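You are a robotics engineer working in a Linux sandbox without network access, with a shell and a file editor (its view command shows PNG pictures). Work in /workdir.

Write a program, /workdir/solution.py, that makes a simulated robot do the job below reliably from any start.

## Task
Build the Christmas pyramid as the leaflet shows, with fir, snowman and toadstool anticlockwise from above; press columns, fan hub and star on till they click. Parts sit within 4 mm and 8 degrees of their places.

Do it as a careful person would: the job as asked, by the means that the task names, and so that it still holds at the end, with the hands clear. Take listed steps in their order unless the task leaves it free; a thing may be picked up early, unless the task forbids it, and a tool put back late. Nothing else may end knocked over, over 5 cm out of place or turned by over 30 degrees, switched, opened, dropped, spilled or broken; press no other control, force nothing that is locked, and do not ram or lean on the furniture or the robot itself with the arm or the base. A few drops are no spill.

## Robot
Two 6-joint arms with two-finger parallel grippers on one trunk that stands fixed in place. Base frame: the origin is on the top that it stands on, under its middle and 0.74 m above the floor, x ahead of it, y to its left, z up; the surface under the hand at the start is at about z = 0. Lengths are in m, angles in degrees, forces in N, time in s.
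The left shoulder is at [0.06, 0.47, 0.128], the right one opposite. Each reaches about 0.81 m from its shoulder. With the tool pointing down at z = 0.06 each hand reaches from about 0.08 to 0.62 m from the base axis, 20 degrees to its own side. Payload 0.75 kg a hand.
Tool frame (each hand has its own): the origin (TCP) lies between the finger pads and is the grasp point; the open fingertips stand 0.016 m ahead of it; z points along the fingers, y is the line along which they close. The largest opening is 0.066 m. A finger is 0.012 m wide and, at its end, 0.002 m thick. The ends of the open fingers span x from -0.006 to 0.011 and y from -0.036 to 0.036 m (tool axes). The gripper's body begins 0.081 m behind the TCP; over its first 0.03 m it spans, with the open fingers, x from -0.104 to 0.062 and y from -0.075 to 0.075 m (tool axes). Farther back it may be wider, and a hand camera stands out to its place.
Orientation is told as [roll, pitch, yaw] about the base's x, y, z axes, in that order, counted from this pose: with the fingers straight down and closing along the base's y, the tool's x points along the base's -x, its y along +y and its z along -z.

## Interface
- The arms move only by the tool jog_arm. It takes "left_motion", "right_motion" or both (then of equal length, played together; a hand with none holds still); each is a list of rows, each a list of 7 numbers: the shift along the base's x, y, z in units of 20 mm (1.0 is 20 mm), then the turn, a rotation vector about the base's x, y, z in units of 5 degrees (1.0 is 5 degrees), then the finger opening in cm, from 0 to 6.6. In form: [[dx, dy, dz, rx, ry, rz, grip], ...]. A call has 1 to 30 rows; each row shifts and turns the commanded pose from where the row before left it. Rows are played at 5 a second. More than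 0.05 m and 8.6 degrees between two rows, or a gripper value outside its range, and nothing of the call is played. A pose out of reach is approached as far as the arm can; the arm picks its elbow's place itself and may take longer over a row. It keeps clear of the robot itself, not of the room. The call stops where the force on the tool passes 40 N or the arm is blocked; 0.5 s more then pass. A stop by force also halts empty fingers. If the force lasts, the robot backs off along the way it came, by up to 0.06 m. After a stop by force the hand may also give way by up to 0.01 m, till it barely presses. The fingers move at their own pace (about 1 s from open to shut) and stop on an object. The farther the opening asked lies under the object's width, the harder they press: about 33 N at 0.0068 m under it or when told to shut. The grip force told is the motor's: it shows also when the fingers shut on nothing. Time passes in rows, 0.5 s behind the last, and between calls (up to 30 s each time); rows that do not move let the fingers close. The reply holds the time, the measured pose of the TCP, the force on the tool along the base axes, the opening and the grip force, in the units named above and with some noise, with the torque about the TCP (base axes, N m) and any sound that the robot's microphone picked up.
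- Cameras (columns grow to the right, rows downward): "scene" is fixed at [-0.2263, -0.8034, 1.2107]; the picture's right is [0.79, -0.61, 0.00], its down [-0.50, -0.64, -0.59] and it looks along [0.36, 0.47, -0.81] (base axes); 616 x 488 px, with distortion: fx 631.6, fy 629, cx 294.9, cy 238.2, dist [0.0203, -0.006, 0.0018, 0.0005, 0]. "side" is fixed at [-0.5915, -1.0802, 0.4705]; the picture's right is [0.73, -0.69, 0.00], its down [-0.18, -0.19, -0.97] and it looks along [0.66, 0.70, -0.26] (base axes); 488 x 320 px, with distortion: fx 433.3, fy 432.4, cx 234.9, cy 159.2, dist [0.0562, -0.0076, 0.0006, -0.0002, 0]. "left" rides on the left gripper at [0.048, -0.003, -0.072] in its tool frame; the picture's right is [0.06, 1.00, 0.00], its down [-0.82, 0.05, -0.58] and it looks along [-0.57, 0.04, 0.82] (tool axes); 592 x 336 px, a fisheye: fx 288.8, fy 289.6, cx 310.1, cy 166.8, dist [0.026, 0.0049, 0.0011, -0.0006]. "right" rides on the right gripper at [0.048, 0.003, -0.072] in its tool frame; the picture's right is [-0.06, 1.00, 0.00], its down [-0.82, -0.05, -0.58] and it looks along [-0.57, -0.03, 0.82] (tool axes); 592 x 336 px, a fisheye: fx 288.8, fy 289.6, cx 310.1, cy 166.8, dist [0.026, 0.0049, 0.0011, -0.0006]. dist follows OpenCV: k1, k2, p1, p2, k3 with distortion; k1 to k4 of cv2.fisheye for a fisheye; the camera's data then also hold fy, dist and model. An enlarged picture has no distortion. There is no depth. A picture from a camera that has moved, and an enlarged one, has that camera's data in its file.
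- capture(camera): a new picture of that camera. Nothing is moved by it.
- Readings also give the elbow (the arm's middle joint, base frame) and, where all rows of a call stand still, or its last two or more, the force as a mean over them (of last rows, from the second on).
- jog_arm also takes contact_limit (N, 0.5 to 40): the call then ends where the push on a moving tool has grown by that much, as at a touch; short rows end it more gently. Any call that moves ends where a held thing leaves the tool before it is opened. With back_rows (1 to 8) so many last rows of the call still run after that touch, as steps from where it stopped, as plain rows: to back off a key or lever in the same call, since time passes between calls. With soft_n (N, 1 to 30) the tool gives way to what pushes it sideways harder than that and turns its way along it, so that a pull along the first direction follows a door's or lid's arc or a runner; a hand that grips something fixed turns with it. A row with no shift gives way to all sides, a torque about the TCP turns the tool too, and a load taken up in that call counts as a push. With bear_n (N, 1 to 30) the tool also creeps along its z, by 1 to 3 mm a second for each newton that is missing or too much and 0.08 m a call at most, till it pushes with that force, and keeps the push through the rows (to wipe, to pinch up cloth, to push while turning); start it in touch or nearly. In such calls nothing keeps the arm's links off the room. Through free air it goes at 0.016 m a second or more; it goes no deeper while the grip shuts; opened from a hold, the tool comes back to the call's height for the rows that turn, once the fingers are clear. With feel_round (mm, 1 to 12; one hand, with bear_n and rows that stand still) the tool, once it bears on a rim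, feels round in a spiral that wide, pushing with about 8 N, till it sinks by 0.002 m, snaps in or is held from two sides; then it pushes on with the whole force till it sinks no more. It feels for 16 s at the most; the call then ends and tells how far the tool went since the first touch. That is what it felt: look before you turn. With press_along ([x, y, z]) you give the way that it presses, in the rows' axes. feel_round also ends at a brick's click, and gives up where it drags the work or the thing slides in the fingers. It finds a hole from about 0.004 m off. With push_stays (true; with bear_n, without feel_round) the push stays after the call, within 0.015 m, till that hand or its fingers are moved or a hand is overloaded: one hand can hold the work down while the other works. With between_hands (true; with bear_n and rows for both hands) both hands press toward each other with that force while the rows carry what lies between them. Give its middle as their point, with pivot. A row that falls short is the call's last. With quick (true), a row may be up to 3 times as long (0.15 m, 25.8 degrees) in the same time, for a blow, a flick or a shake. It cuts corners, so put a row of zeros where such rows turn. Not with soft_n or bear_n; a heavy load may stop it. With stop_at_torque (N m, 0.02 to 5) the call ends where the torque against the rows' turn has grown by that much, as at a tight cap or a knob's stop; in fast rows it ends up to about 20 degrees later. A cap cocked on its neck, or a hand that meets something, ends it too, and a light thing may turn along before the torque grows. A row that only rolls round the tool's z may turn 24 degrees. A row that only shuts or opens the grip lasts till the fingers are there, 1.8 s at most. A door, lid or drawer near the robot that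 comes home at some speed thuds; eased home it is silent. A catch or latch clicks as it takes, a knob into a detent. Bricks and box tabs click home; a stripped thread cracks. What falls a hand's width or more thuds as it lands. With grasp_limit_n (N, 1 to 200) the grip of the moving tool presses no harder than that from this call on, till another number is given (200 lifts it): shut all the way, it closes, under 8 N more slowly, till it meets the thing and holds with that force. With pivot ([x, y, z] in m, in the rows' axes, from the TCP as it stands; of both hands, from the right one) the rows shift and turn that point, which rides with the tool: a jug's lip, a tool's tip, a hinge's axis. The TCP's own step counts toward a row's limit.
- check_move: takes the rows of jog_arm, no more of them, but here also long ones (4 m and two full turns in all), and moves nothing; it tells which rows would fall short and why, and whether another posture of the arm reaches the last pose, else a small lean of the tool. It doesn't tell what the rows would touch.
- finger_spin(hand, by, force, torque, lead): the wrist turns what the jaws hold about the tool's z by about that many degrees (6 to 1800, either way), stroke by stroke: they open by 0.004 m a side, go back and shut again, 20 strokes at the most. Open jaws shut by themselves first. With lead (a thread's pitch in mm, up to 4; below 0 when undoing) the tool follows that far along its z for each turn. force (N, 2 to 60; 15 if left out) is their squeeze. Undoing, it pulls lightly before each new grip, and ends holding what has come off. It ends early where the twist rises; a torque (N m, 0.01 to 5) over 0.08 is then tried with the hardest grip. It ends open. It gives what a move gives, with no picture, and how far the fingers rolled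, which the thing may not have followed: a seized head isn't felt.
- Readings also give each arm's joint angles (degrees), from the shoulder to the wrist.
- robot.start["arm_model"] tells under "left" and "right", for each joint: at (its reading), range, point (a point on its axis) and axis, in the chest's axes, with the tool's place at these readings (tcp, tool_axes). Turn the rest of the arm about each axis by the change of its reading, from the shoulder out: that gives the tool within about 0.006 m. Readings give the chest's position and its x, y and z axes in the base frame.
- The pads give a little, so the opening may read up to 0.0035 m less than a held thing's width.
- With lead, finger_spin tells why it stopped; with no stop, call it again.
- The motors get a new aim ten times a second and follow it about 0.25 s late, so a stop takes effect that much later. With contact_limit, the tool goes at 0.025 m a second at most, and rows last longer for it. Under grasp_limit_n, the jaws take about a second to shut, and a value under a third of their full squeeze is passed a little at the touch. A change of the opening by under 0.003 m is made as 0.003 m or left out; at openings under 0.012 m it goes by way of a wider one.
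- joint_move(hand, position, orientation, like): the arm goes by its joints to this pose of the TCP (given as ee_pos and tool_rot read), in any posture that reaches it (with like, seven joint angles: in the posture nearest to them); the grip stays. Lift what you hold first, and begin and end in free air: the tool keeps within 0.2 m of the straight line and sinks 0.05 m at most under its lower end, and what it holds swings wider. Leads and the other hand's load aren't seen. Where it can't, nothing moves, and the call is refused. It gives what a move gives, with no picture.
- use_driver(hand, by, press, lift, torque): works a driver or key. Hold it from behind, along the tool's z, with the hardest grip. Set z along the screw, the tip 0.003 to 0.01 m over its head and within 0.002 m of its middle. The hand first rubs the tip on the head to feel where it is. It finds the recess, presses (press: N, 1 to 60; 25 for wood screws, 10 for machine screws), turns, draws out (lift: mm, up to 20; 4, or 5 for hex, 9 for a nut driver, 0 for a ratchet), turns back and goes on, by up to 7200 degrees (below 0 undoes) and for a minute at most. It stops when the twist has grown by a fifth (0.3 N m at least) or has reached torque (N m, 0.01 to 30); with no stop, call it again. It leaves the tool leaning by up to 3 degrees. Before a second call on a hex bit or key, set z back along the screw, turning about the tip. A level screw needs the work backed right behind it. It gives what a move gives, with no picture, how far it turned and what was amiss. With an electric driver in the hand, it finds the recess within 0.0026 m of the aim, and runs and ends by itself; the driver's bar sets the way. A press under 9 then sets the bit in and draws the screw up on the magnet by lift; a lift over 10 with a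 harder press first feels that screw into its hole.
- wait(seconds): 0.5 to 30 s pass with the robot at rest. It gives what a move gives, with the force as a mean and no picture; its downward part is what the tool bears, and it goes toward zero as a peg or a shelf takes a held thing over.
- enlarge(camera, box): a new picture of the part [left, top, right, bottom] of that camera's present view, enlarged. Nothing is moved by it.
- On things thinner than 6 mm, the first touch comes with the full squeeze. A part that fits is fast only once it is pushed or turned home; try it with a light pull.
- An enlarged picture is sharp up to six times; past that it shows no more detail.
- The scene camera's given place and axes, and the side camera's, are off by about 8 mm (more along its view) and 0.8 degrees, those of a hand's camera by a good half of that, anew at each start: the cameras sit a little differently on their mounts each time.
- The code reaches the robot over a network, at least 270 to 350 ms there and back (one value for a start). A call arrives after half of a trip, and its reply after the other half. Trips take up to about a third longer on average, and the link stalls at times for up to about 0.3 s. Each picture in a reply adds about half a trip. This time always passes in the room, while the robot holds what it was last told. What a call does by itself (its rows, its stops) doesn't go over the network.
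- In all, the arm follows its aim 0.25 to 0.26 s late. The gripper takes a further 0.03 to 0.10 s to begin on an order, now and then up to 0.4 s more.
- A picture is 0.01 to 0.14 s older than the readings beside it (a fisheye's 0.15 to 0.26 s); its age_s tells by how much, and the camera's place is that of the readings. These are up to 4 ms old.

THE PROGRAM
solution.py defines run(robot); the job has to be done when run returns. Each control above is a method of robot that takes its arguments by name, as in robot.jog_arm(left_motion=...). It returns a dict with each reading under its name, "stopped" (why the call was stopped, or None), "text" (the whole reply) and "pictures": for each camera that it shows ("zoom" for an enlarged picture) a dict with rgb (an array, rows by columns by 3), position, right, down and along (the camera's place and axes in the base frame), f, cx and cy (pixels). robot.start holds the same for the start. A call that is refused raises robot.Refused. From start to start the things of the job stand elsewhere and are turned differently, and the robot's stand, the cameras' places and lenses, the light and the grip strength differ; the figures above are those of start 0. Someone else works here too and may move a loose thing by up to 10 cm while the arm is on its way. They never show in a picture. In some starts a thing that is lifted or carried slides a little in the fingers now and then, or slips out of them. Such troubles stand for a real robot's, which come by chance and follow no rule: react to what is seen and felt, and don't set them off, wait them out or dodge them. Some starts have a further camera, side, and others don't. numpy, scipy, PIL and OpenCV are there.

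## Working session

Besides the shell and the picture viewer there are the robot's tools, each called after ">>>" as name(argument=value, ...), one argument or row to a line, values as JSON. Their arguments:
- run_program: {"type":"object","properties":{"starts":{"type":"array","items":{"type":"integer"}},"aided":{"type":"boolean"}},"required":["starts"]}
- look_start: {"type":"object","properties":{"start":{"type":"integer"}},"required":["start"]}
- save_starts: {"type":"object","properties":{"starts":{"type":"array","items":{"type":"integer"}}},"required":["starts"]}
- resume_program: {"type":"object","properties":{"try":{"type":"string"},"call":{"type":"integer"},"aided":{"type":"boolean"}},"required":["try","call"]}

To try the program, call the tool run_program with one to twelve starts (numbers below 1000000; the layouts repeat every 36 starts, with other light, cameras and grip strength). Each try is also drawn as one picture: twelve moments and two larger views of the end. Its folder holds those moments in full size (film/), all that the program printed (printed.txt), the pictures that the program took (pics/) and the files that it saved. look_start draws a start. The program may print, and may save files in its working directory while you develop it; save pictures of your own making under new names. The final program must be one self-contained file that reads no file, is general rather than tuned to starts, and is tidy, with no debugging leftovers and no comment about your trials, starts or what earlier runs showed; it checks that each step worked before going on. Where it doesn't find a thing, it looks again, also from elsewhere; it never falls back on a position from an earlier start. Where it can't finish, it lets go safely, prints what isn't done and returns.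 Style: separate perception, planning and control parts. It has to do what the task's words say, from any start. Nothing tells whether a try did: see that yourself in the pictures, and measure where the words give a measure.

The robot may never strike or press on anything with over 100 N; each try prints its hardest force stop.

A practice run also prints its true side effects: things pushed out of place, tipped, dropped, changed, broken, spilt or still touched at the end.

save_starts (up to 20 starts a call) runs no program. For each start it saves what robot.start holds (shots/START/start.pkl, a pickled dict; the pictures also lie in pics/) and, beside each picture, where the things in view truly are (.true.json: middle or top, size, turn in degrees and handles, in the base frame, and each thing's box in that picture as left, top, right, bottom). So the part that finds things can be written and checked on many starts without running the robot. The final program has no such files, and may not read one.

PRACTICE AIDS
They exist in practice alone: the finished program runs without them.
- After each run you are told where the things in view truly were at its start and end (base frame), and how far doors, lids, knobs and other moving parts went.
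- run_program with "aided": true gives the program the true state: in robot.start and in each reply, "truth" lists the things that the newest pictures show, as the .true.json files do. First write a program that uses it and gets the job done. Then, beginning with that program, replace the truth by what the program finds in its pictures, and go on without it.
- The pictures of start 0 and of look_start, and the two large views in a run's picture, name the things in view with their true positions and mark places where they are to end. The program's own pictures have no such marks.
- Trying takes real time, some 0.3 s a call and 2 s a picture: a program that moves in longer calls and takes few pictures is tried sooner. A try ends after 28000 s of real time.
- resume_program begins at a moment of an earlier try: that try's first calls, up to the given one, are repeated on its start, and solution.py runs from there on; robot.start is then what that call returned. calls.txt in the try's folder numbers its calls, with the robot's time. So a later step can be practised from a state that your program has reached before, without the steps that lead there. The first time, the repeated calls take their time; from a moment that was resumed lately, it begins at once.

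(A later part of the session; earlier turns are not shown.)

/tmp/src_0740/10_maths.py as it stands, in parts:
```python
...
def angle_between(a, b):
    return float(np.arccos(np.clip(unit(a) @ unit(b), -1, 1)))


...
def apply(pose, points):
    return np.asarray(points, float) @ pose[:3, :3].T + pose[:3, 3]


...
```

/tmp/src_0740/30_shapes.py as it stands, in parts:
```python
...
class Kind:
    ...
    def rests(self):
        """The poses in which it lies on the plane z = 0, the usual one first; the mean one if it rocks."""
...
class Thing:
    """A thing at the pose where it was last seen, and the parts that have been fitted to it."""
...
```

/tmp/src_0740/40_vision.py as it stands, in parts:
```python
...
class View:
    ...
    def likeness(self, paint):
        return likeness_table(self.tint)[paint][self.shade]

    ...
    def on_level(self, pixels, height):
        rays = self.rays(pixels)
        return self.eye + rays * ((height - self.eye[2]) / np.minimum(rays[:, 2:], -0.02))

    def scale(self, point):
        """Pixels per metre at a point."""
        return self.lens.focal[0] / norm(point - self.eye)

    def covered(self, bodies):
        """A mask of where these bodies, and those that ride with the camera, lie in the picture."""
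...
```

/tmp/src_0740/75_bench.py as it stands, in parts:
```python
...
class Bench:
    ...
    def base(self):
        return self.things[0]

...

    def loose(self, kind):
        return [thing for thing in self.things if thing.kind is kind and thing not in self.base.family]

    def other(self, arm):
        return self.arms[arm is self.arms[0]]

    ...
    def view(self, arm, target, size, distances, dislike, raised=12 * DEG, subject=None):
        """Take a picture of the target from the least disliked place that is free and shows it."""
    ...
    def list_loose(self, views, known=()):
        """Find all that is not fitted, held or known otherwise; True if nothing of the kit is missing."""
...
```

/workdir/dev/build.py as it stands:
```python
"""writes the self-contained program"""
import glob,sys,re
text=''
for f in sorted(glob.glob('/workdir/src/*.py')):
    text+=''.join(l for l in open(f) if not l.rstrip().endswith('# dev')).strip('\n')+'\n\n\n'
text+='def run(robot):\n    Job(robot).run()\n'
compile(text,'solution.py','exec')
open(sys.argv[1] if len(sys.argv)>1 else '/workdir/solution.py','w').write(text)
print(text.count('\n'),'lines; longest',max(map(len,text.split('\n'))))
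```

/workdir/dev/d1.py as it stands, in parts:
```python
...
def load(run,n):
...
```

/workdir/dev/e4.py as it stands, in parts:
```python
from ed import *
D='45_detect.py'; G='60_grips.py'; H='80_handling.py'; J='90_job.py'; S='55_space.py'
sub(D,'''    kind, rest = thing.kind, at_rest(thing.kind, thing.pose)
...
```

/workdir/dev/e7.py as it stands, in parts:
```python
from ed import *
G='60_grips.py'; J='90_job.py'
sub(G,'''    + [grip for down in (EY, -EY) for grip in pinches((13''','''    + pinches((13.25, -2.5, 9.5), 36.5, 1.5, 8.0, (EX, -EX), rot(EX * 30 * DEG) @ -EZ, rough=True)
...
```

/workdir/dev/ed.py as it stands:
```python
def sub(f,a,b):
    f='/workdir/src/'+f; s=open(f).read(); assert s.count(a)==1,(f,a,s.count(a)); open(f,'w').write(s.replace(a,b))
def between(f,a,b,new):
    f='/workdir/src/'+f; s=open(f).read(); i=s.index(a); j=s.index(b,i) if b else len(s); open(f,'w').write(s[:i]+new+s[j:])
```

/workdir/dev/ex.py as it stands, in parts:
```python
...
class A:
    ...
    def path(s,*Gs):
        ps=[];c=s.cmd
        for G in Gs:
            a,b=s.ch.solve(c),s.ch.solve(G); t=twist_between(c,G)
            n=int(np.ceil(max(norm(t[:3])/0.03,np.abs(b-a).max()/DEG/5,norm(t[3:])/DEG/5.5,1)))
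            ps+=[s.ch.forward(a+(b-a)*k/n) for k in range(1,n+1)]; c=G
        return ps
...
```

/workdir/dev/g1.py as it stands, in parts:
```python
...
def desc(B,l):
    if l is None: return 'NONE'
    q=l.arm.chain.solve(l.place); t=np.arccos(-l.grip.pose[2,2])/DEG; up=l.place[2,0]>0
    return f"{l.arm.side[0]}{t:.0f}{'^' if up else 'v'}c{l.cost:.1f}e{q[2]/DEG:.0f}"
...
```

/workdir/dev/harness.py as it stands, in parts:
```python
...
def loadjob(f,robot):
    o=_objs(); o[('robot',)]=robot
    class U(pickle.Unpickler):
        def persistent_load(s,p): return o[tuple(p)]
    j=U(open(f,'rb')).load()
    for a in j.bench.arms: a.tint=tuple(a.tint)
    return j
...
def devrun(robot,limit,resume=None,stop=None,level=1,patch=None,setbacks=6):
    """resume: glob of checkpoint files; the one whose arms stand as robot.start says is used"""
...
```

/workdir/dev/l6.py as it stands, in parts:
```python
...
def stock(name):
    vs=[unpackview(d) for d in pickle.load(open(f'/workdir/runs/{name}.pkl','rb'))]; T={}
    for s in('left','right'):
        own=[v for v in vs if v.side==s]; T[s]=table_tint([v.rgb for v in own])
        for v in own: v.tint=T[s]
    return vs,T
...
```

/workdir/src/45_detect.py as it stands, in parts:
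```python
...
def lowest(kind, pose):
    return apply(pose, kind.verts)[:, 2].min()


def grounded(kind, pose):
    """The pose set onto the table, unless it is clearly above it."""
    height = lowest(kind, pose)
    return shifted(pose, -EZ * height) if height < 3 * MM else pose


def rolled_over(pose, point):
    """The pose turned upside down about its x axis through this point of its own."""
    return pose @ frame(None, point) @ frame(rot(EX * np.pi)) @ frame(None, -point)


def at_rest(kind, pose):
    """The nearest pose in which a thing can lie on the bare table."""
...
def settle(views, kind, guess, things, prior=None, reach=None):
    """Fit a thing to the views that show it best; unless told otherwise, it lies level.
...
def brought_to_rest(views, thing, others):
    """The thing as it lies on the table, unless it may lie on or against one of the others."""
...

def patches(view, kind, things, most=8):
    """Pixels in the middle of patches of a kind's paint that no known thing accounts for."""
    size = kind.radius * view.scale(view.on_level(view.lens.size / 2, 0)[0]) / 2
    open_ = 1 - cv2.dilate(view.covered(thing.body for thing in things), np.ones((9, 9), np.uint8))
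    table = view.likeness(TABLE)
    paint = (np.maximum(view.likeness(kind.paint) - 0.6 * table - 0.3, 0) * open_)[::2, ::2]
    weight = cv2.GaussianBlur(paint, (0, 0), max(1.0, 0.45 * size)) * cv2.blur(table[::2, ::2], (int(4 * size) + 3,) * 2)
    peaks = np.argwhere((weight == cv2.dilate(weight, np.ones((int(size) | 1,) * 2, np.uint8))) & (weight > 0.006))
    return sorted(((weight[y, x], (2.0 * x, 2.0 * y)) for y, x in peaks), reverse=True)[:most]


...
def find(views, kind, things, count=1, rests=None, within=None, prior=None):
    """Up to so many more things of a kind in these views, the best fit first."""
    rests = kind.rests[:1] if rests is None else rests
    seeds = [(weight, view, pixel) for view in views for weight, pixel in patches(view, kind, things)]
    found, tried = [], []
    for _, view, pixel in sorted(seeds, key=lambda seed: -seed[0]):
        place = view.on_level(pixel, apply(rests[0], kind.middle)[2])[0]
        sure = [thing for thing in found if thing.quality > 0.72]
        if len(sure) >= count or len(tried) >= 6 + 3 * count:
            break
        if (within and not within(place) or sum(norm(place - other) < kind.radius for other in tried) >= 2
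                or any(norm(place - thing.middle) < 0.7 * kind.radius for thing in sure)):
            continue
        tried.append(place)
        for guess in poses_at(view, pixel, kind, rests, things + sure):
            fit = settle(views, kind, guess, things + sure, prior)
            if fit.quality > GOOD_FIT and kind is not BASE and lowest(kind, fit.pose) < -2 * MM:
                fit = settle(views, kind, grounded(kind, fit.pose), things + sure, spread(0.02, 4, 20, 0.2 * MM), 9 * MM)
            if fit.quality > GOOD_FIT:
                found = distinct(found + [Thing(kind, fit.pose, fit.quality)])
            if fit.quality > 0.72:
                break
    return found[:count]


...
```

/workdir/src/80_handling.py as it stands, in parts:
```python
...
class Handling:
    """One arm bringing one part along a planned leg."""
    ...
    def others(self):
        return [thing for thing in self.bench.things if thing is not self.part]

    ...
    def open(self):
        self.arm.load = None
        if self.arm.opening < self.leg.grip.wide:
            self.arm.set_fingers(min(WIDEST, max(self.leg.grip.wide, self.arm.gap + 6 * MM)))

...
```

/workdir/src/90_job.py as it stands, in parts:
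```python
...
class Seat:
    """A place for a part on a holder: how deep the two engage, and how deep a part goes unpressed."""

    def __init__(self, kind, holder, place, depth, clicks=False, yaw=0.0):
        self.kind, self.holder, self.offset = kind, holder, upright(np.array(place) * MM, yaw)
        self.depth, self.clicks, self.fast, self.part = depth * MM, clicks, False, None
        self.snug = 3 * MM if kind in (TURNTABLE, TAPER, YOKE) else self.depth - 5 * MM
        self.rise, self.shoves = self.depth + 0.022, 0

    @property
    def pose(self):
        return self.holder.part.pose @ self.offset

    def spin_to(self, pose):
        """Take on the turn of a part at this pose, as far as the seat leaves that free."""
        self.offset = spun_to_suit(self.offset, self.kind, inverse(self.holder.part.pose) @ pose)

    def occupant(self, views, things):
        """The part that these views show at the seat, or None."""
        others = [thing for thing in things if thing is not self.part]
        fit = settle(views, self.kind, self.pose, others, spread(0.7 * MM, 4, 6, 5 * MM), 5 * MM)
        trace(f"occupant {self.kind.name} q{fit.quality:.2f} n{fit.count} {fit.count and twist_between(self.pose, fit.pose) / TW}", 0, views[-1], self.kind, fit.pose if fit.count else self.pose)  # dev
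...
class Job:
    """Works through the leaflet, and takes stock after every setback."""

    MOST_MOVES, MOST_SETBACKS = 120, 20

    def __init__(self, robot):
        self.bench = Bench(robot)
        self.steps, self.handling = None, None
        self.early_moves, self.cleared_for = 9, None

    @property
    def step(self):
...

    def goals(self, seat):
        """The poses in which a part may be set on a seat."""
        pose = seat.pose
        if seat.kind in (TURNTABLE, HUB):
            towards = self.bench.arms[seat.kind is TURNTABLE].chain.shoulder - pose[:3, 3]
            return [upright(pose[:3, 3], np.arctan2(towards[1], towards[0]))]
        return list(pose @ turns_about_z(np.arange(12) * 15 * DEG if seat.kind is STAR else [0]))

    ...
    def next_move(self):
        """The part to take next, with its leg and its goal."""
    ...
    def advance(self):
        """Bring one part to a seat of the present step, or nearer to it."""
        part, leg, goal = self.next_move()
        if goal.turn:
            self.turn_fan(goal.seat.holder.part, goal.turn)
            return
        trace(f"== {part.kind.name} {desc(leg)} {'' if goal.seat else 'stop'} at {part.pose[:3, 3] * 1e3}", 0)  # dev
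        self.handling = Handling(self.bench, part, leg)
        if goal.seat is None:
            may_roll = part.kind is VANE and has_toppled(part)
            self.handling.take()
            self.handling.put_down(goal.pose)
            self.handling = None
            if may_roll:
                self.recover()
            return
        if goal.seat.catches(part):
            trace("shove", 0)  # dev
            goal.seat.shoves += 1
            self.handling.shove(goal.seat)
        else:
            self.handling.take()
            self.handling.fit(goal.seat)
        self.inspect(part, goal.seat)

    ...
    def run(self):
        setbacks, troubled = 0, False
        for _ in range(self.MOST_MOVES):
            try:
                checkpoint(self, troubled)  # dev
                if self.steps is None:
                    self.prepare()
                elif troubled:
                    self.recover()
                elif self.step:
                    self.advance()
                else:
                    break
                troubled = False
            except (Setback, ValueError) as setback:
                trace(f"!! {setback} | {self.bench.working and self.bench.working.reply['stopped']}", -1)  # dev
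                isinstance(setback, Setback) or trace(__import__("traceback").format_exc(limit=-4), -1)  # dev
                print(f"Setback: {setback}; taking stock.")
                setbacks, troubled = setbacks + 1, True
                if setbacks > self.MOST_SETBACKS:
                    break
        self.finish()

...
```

View /tmp/a.png

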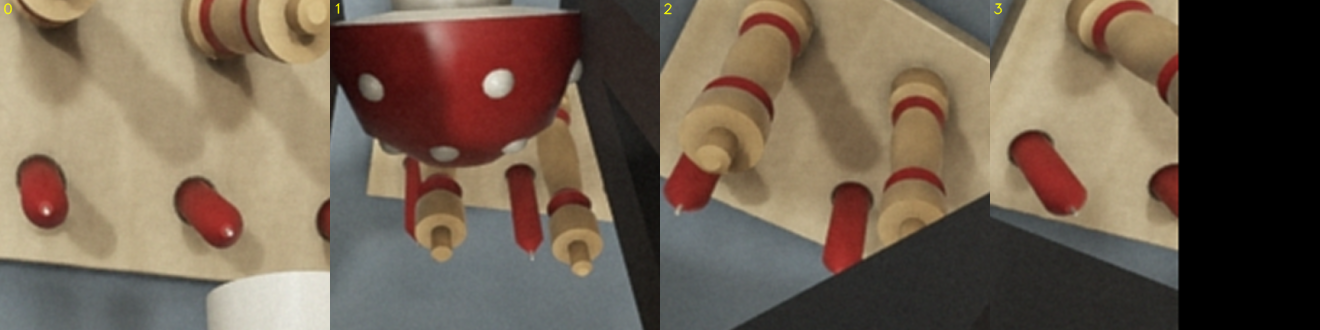

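```bash
cd /workdir/dev; cat > e8.py <<'E'
from ed import *
D='45_detect.py'
sub(D,'''def patches(view, kind, things, most=8):
    """Pixels in the middle of patches of a kind's paint that no known thing accounts for."""
    size = kind.radius * view.scale(view.on_level(view.lens.size / 2, 0)[0]) / 2
    open_ = 1 - cv2.dilate(view.covered(thing.body for thing in things), np.ones((9, 9), np.uint8))
    table = view.likeness(TABLE)
    paint = (np.maximum(view.likeness(kind.paint) - 0.6 * table - 0.3, 0) * open_)[::2, ::2]
    weight = cv2.GaussianBlur(paint, (0, 0), max(1.0, 0.45 * size)) * cv2.blur(table[::2, ::2], (int(4 * size) + 3,) * 2)
''','''def patches(view, kind, things, aloft, most=8):
    """Pixels in the middle of patches of a kind's paint that no known thing accounts for.

    They are sought on the table or, if aloft, on the flat tops of other things."""
    size = kind.radius * view.scale(view.on_level(view.lens.size / 2, 0)[0]) / 2
    tops = [thing for thing in things if aloft and thing.kind in (RACK, TRAY, BASE)]
    open_ = 1 - cv2.dilate(view.covered(thing.body for thing in things if thing not in tops), np.ones((9, 9), np.uint8))
    table = view.likeness(TABLE)
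    ground = view.covered(thing.body for thing in tops).astype(np.float32) if aloft else table
    paint = (np.maximum(view.likeness(kind.paint) - 0.6 * table - 0.3, 0) * open_)[::2, ::2]
    weight = cv2.GaussianBlur(paint, (0, 0), max(1.0, 0.45 * size)) * cv2.blur(ground[::2, ::2], (int(4 * size) + 3,) * 2)
''')
sub(D,'''    seeds = [(weight, view, pixel) for view in views for weight, pixel in patches(view, kind, things)]
''','''    aloft = lowest(kind, rests[0]) > 0.01
    seeds = [(weight, view, pixel) for view in views for weight, pixel in patches(view, kind, things, aloft)]
''')
E
python3 e8.py; cat > d12.py <<'E'
from l6 import *
class RB: pass
eng.trace=lambda *a,**k: print(a[0])
run,cp,st=sys.argv[1:4]
job=loadjob(f'/workdir/runs/{run}/{cp}.pkl',RB()); B=job.bench; vs,T=stock(f'{run}/{st}'); t=time.time()
print(B.list_loose(vs),time.time()-t)
for t in B.things[2:]:
    if t not in B.base.family: print(t.kind.name,t.pose[:3,3]*1e3,t.pose[2,:3],'low %.1f'%(lowest(t.kind,t.pose)*1e3),round(float(t.quality),2))
job.cleared_for=job.step
try: p,leg,goal=job.next_move(); print(p.kind.name,eng.desc(leg),goal.seat)
except Setback as e: print(e)
E
ls -v ../runs/035_start88 | grep stock | tail -3; (timeout 100 python3 d12.py 035_start88 cp884 $(ls -v ../runs/035_start88 | grep stock | tail -2 | head -1| sed s/.pkl//) | grep -v "^vane\|^hub\|^star" | cut -c1-250 &  timeout 100 python3 d12.py 035_start127 cp406 stock2 | grep -v "^vane\|^hub\|^star"| cut -c1-250 > /tmp/o2; wait; cat /tmp/o2;  timeout 100 python3 d12.py 035_start80 $(ls -v ../runs/035_start80 | grep ^cp | tail -1 | sed 's/.pkl//') stock5| cut -c1-250; timeout 100 python3 d12.py 035_start90 $(ls -v ../runs/035_start90 | grep ^cp | tail -1 | sed 's/.pkl//') stock11| cut -c1-250)
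```

```text
stock14.pkl
stock15.pkl
stock16.pkl
stock [('tray', 0.74), ('yoke', 0.82), ('hub', 0.66), ('vane', 0.77), ('vane', 0.77), ('vane', 0.69), ('vane', 0.71), ('vane', 0.76), ('vane', 0.72), ('rack', 0.73), ('star', 0.65), ('taper', 0.8)] missing []
True 4.790303468704224
tray [ 416.44  322.44    0.44] [ 0.01  0.    1.  ] low -0.4 0.74
yoke [ 433.47 -193.22    0.39] [ 0.    0.01  1.  ] low 0.0 0.82
rack [ 416.86 -368.19    1.43] [-0.01 -0.01  1.  ] low 0.0 0.73
taper [ 421.98 -375.97   27.14] [ 1.   -0.    0.02] low 20.3 0.8
taper r tilt40v pt[0.0, 0.0, 48.0] c10.3 e108 <eng.Seat object at 0x7f2203b70550>
stock [('rack', 0.71), ('tray', 0.7), ('yoke', 0.9), ('hub', 0.66), ('vane', 0.87), ('vane', 0.93), ('vane', 0.82), ('vane', 0.78), ('vane', 0.76), ('star', 0.67), ('vane', 0.83)] missing []
True 7.443462133407593
rack [ 454.36 -435.48    1.86] [-0.01  0.01  1.  ] low -0.0 0.71
tray [405.54 272.5   -0.27] [ 0.01  0.    1.  ] low -0.9 0.7
yoke [ 381.68 -244.54    0.9 ] [ 0.01  0.01  1.  ] low 0.0 0.9
yoke r tilt10v pt[26.0, 0.0, 8.0] c0.6 e75 <eng.Seat object at 0x7ff58b964b90>
stock [('rack', 0.77), ('tray', 0.58), ('vane', 0.68), ('star', 0.72)] missing []
True 1.4928374290466309
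rack [ 410.76 -386.5     1.05] [-0.01 -0.01  1.  ] low 0.0 0.77
tray [419.96 316.29  -0.32] [ 0.01 -0.    1.  ] low -1.0 0.58
vane [ 463.04  311.32   22.45] [-0.05 -1.    0.05] low 0.0 0.68
star [ 310.24  364.66   11.07] [-0.    0.98 -0.17] low -0.4 0.72
vane l tilt93^ pt[0.0, 0.0, -10.0] c14.1 e137 None
stock [('rack', 0.93), ('tray', 0.75), ('star', 0.72)] missing ['vane']
False 17.57961630821228
rack [ 505.23 -390.62    1.59] [-0.   -0.03  1.  ] low 0.0 0.93
tray [ 417.27  321.2     0.92] [ 0.   -0.01  1.  ] low 0.0 0.75
star [ 269.2   246.38   11.02] [-0.    0.98 -0.17] low -0.4 0.72
no vane can be brought to its place
```

```bash
cd /workdir/dev; cat > e9.py <<'E'
from ed import *
D='45_detect.py'
between(D,'def brought_to_rest','def tab_quality','''def brought_to_rest(views, thing, others):
    """The thing as it lies on the table, unless it is seen to lie on or against one of the others."""
    kind, pose = thing.kind, thing.pose
    if kind in (YOKE, RACK, TRAY) and pose[2, 2] < 0:
        pose = rolled_over(pose, kind.middle)
    as_seen, rest = Thing(kind, grounded(kind, pose), thing.quality), at_rest(kind, pose)
    astray = np.abs(apply(rest, kind.verts) - apply(pose, kind.verts)).max()
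    if astray < 3 * MM or angle_between(rest[2, :3], pose[2, :3]) > 25 * DEG:
        return as_seen
    fit, plan = settle(views, kind, rest, others, reach=9 * MM), apply(pose, kind.coarse)[:, :2]
    propped = kind not in (RACK, TRAY) and any(
        cdist(plan, apply(other.pose, other.kind.coarse)[:, :2]).min() < 7 * MM for other in others)
    if propped and (fit.quality < thing.quality or kind in HOLDERS and pose[2, 2] > 0.98):
        return as_seen
    return Thing(kind, fit.pose if fit.quality > 0.3 else rest, thing.quality)


''')
E
python3 e9.py; (timeout 100 python3 d12.py 035_start127 cp406 stock3 | grep -v "^vane\|^hub\|^star"| cut -c1-250 > /tmp/o2 &  timeout 100 python3 d12.py 035_start80 $(ls -v ../runs/035_start80 | grep ^cp | tail -1 | sed 's/.pkl//') stock5| cut -c1-250; wait; cat /tmp/o2); timeout 200 python3 d5.py '036_start*/stock1' 035_start119/stock1 035_start84/stock1 035_start117/stock1
```

```text
stock [('rack', 0.77), ('tray', 0.58), ('vane', 0.68), ('star', 0.72)] missing []
True 1.6846024990081787
rack [ 410.76 -386.5     1.05] [-0.01 -0.01  1.  ] low 0.0 0.77
tray [419.96 316.29  -0.32] [ 0.01 -0.    1.  ] low -1.0 0.58
vane [ 464.86  311.51    5.59] [ 0.17 -0.98  0.06] low -0.7 0.68
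star [ 310.24  364.66   11.07] [-0.    0.98 -0.17] low -0.4 0.72
vane l tilt93^ pt[0.0, 0.0, -10.0] c15.4 e137 None
stock [('rack', 0.93), ('tray', 0.69), ('hub', 0.67), ('vane', 0.86), ('vane', 0.91), ('vane', 0.81), ('vane', 0.74), ('vane', 0.79), ('vane', 0.84), ('star', 0.65), ('yoke', 0.82)] missing []
True 5.382706642150879
rack [ 453.61 -435.6     0.86] [-0.01  0.01  1.  ] low 0.0 0.93
tray [405.69 272.7   -0.22] [ 0.01  0.    1.  ] low -1.0 0.69
yoke [ 283.98 -250.61    0.1 ] [-0.  0.  1.] low -0.1 0.82
yoke r tilt10v pt[26.0, 0.0, 8.0] c1.0 e75 <eng.Seat object at 0x7f65b9f14b90>
multiprocessing.pool.RemoteTraceback: 
"""
Traceback (most recent call last):
  File "/workdir/dev/d5.py", line 9, in one
    base=Thing(BASE,loadjob(cps[0],RB()).bench.base.pose) if cps else max(find(vs,BASE,[],within=on_bench),key=lambda x:x.quality)
                    ~~~~~~~^^^^^^^^^^^^^
  File "/workdir/dev/harness.py", line 74, in loadjob
    j=U(open(f,'rb')).load()
EOFError: Ran out of input
"""

The above exception was the direct cause of the following exception:

Traceback (most recent call last):
  File "/workdir/dev/d5.py", line 18, in <module>
    for r in Pool(os.cpu_count()).map(one,names,1): print(r)
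             ~~~~~~~~~~~~~~~~~~~~~~~~^^^^^^^^^^^^^
EOFError: Ran out of input
```

```bash
cd /workdir/runs; rm 036_start*/cp*.pkl; for d in 032_* 035_*; do echo $d $(stat -c %y $d/stock1.pkl 2>/dev/null| cut -c12-19) $(stat -c %y $d/log.pkl | cut -c12-19) $(tail -1 $d/printed.txt) $(tail -1 $d/trace.txt | cut -c1-6); done; cd ../dev; timeout 200 python3 d5.py '036_start*/stock1' 035_start119/stock1
```

```text
032_start44 04:28:41 04:45:29 calls 356 real 1230 cpu 69 946
032_start45 04:28:34 05:15:44 calls 963 real 3039 cpu 147 2399
032_start46 04:27:56 05:08:34 calls 825 real 2649 cpu 96 2088
032_start47 04:28:41 05:13:03 calls 927 real 2876 cpu 106 2342
032_start48 04:27:57 04:31:00 calls 123 real 390 cpu 34 305
032_start49 04:28:31 05:13:09 calls 864 real 2884 cpu 105 2278
032_start50 04:27:57 05:06:16 calls 794 real 2514 cpu 90 2050
032_start53 04:27:57 05:32:49 calls 957 real 4100 cpu 774 2625
035_start117 06:31:06 07:09:20 calls 767 real 2500 cpu 98 1997
035_start119 06:31:07 07:01:08 calls 641 real 2008 cpu 74 1686
035_start127 06:31:33 06:56:38 calls 623 real 1696 cpu 92 1556
035_start80 06:31:35 07:07:49 calls 806 real 2368 cpu 104 2066
035_start84 06:31:03 07:04:57 calls 699 real 2234 cpu 103 1838
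035_start87 06:31:26 07:19:00 calls 922 real 3039 cpu 115 2318
035_start88 06:30:53 07:07:15 calls 899 real 2372 cpu 138 2128
035_start90 06:31:26 07:29:53 calls 1147 real 3700 cpu 278 2927
    0 rolls [([-0.3, -0.6, 0.8], 0.7, np.float64(0.89)), ([-0.1, 0.5, -0.9], 0.82, np.float64(1.2))]
    0 rolls [([-0.2, -0.7, 0.7], np.float64(0.57), np.float64(0.72)), ([0.2, -1.0, 0.1], 0.89, np.float64(1.24))]
036_start52   31s leaf[528.  -4.] leaf29 rack67 tray75 turn74 yoke80 hub66 colu64 tape57 vane72 star64 toad51 fir93 snow71  
036_start54   19s leaf[ 531.   27.] leaf78 rack59 tray73 turn86 yoke96 hub73 colu81 tape92 vane82 star61 toad73 fir91 snow86  
036_start55   22s leaf[518. -27.] leaf69 rack69 tray76 turn82 yoke98 hub71 colu74 tape70 vane74 star65 toad73 fir74 snow86  
035_start119  18s leaf[540. -15.] leaf45 rack77 tray73 turn76 yoke94 hub66 colu62 tape79 vane73 star71 toad73 fir80 snow86  
```

```bash
cd /workdir; cat > solution.py <<'E'
import sys; sys.path.insert(0,'/workdir/dev')
from harness import *
def run(robot):
    devrun(robot,3000,level=-1,setbacks=7)
E
cd dev; timeout 60 python3 build.py /tmp/s.py; timeout 60 python3 -c "
import importlib.util,time
t=time.time(); s=importlib.util.spec_from_file_location('s','/tmp/s.py'); m=importlib.util.module_from_spec(s); s.loader.exec_module(m); print('ok',time.time()-t)"; python3 -m pyflakes /tmp/s.py 2>&1 | head
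```

```text
2772 lines; longest 136
ok 2.2998387813568115
python3.13: No module named pyflakes
```

```bash
cd /workdir/runs/035_start119; sed -n '1,3p;200,203p' calls.txt | cut -c1-500; ls pics | wc -l; ls pics | sed -n '1,6p'; cat /workdir/dev/build.py; cat /workdir/src/00_head.py; grep -n "time_s" /workdir/src/*.py
```

```text
1 0.9 s joint_move
2 7.9 s jog_arm
3 14.7 s jog_arm
200 546.3 s jog_arm
201 547.7 s jog_arm
202 548.1 s enlarge
203 552.9 s jog_arm
294
000_left.json
000_left.png
000_right.json
000_right.png
000_scene.json
000_scene.png
"""writes the self-contained program"""
import glob,sys,re
text=''
for f in sorted(glob.glob('/workdir/src/*.py')):
    text+=''.join(l for l in open(f) if not l.rstrip().endswith('# dev')).strip('\n')+'\n\n\n'
text+='def run(robot):\n    Job(robot).run()\n'
compile(text,'solution.py','exec')
open(sys.argv[1] if len(sys.argv)>1 else '/workdir/solution.py','w').write(text)
print(text.count('\n'),'lines; longest',max(map(len,text.split('\n'))))
"""Builds the Christmas pyramid with two arms, in the order of the leaflet."""

import copy
from collections import namedtuple
from contextlib import contextmanager, suppress
from functools import cached_property, lru_cache
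from itertools import product

import cv2
import numpy as np
from scipy.ndimage import gaussian_filter
from scipy.spatial import ConvexHull
from scipy.spatial.distance import cdist
from scipy.spatial.transform import Rotation
```

```bash
cd /workdir/dev; cat > e10.py <<'E'
from ed import *
J='90_job.py'; B='75_bench.py'
sub(J,'MOST_MOVES, MOST_SETBACKS = 120, 20','MOST_MOVES, MOST_SETBACKS, MOST_SECONDS = 120, 20, 2450')
sub(B,'''    def loose(self, kind):''','''    @property
    def clock(self):
        return max(arm.reply.get("time_s", 0.0) for arm in self.arms)

    def loose(self, kind):''')
sub(J,'''                checkpoint(self, troubled)  # dev
                if self.steps is None:''','''                checkpoint(self, troubled)  # dev
                if self.bench.clock > self.MOST_SECONDS:
                    break
                if self.steps is None:''')
sub(J,'''print(f"Setback: {setback}; taking stock.")''','''self.tell(f"{setback}; taking stock")''')
sub(J,'''    def goals(self, seat):''','''    def tell(self, news):
        print(f"{self.bench.clock:.0f} s: {news}.")

    def goals(self, seat):''')
sub(J,'''        self.handling = Handling(self.bench, part, leg)
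        if goal.seat is None:''','''        self.tell(f"{leg.arm.side} arm {'fits' if goal.seat else 'moves'} the {part.kind.name}")
        self.handling = Handling(self.bench, part, leg)
        if goal.seat is None:''')
E
python3 e10.py; grep -n "self.reply" ../src/70_arm.py | head; python3 build.py; cd ..; timeout 60 python3 -c "
import sys,pickle; sys.path.insert(0,'/workdir'); import solution as s
class R: start=pickle.load(open('/workdir/shots/0/start.pkl','rb'))
j=s.Job(R()); j.tell('x')"; grep -c "trace\|checkpoint\|keepviews\|desc(\|sounds(\|TW\b" solution.py; grep -n "trace\|checkpoint\|keepviews\|desc(\|sounds(\|TW\b" solution.py; cp solution.py /tmp/solution_0837.py
```

```text
23:        self.robot, self.side, self.reply = robot, side, robot.start
33:        return self.reply[f"{self.side}_{name}"]
73:        self.reply = self.call("joint_move", hand=self.side, position=position, orientation=angles,
88:            self.reply = self.call("jog_arm", **{self.side + "_motion": rows[first:first + 30]})
90:            if self.reply["stopped"] or "out of reach" in self.reply["text"]:
92:                raise Setback(f"the {self.side} arm was stopped: {self.reply['stopped'] or 'out of reach'}")
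2782 lines; longest 136
0 s: x.
1
2015:            doubt = np.sqrt(np.trace(calibration.doubt(view.read_joints)[:3, :3]))
```

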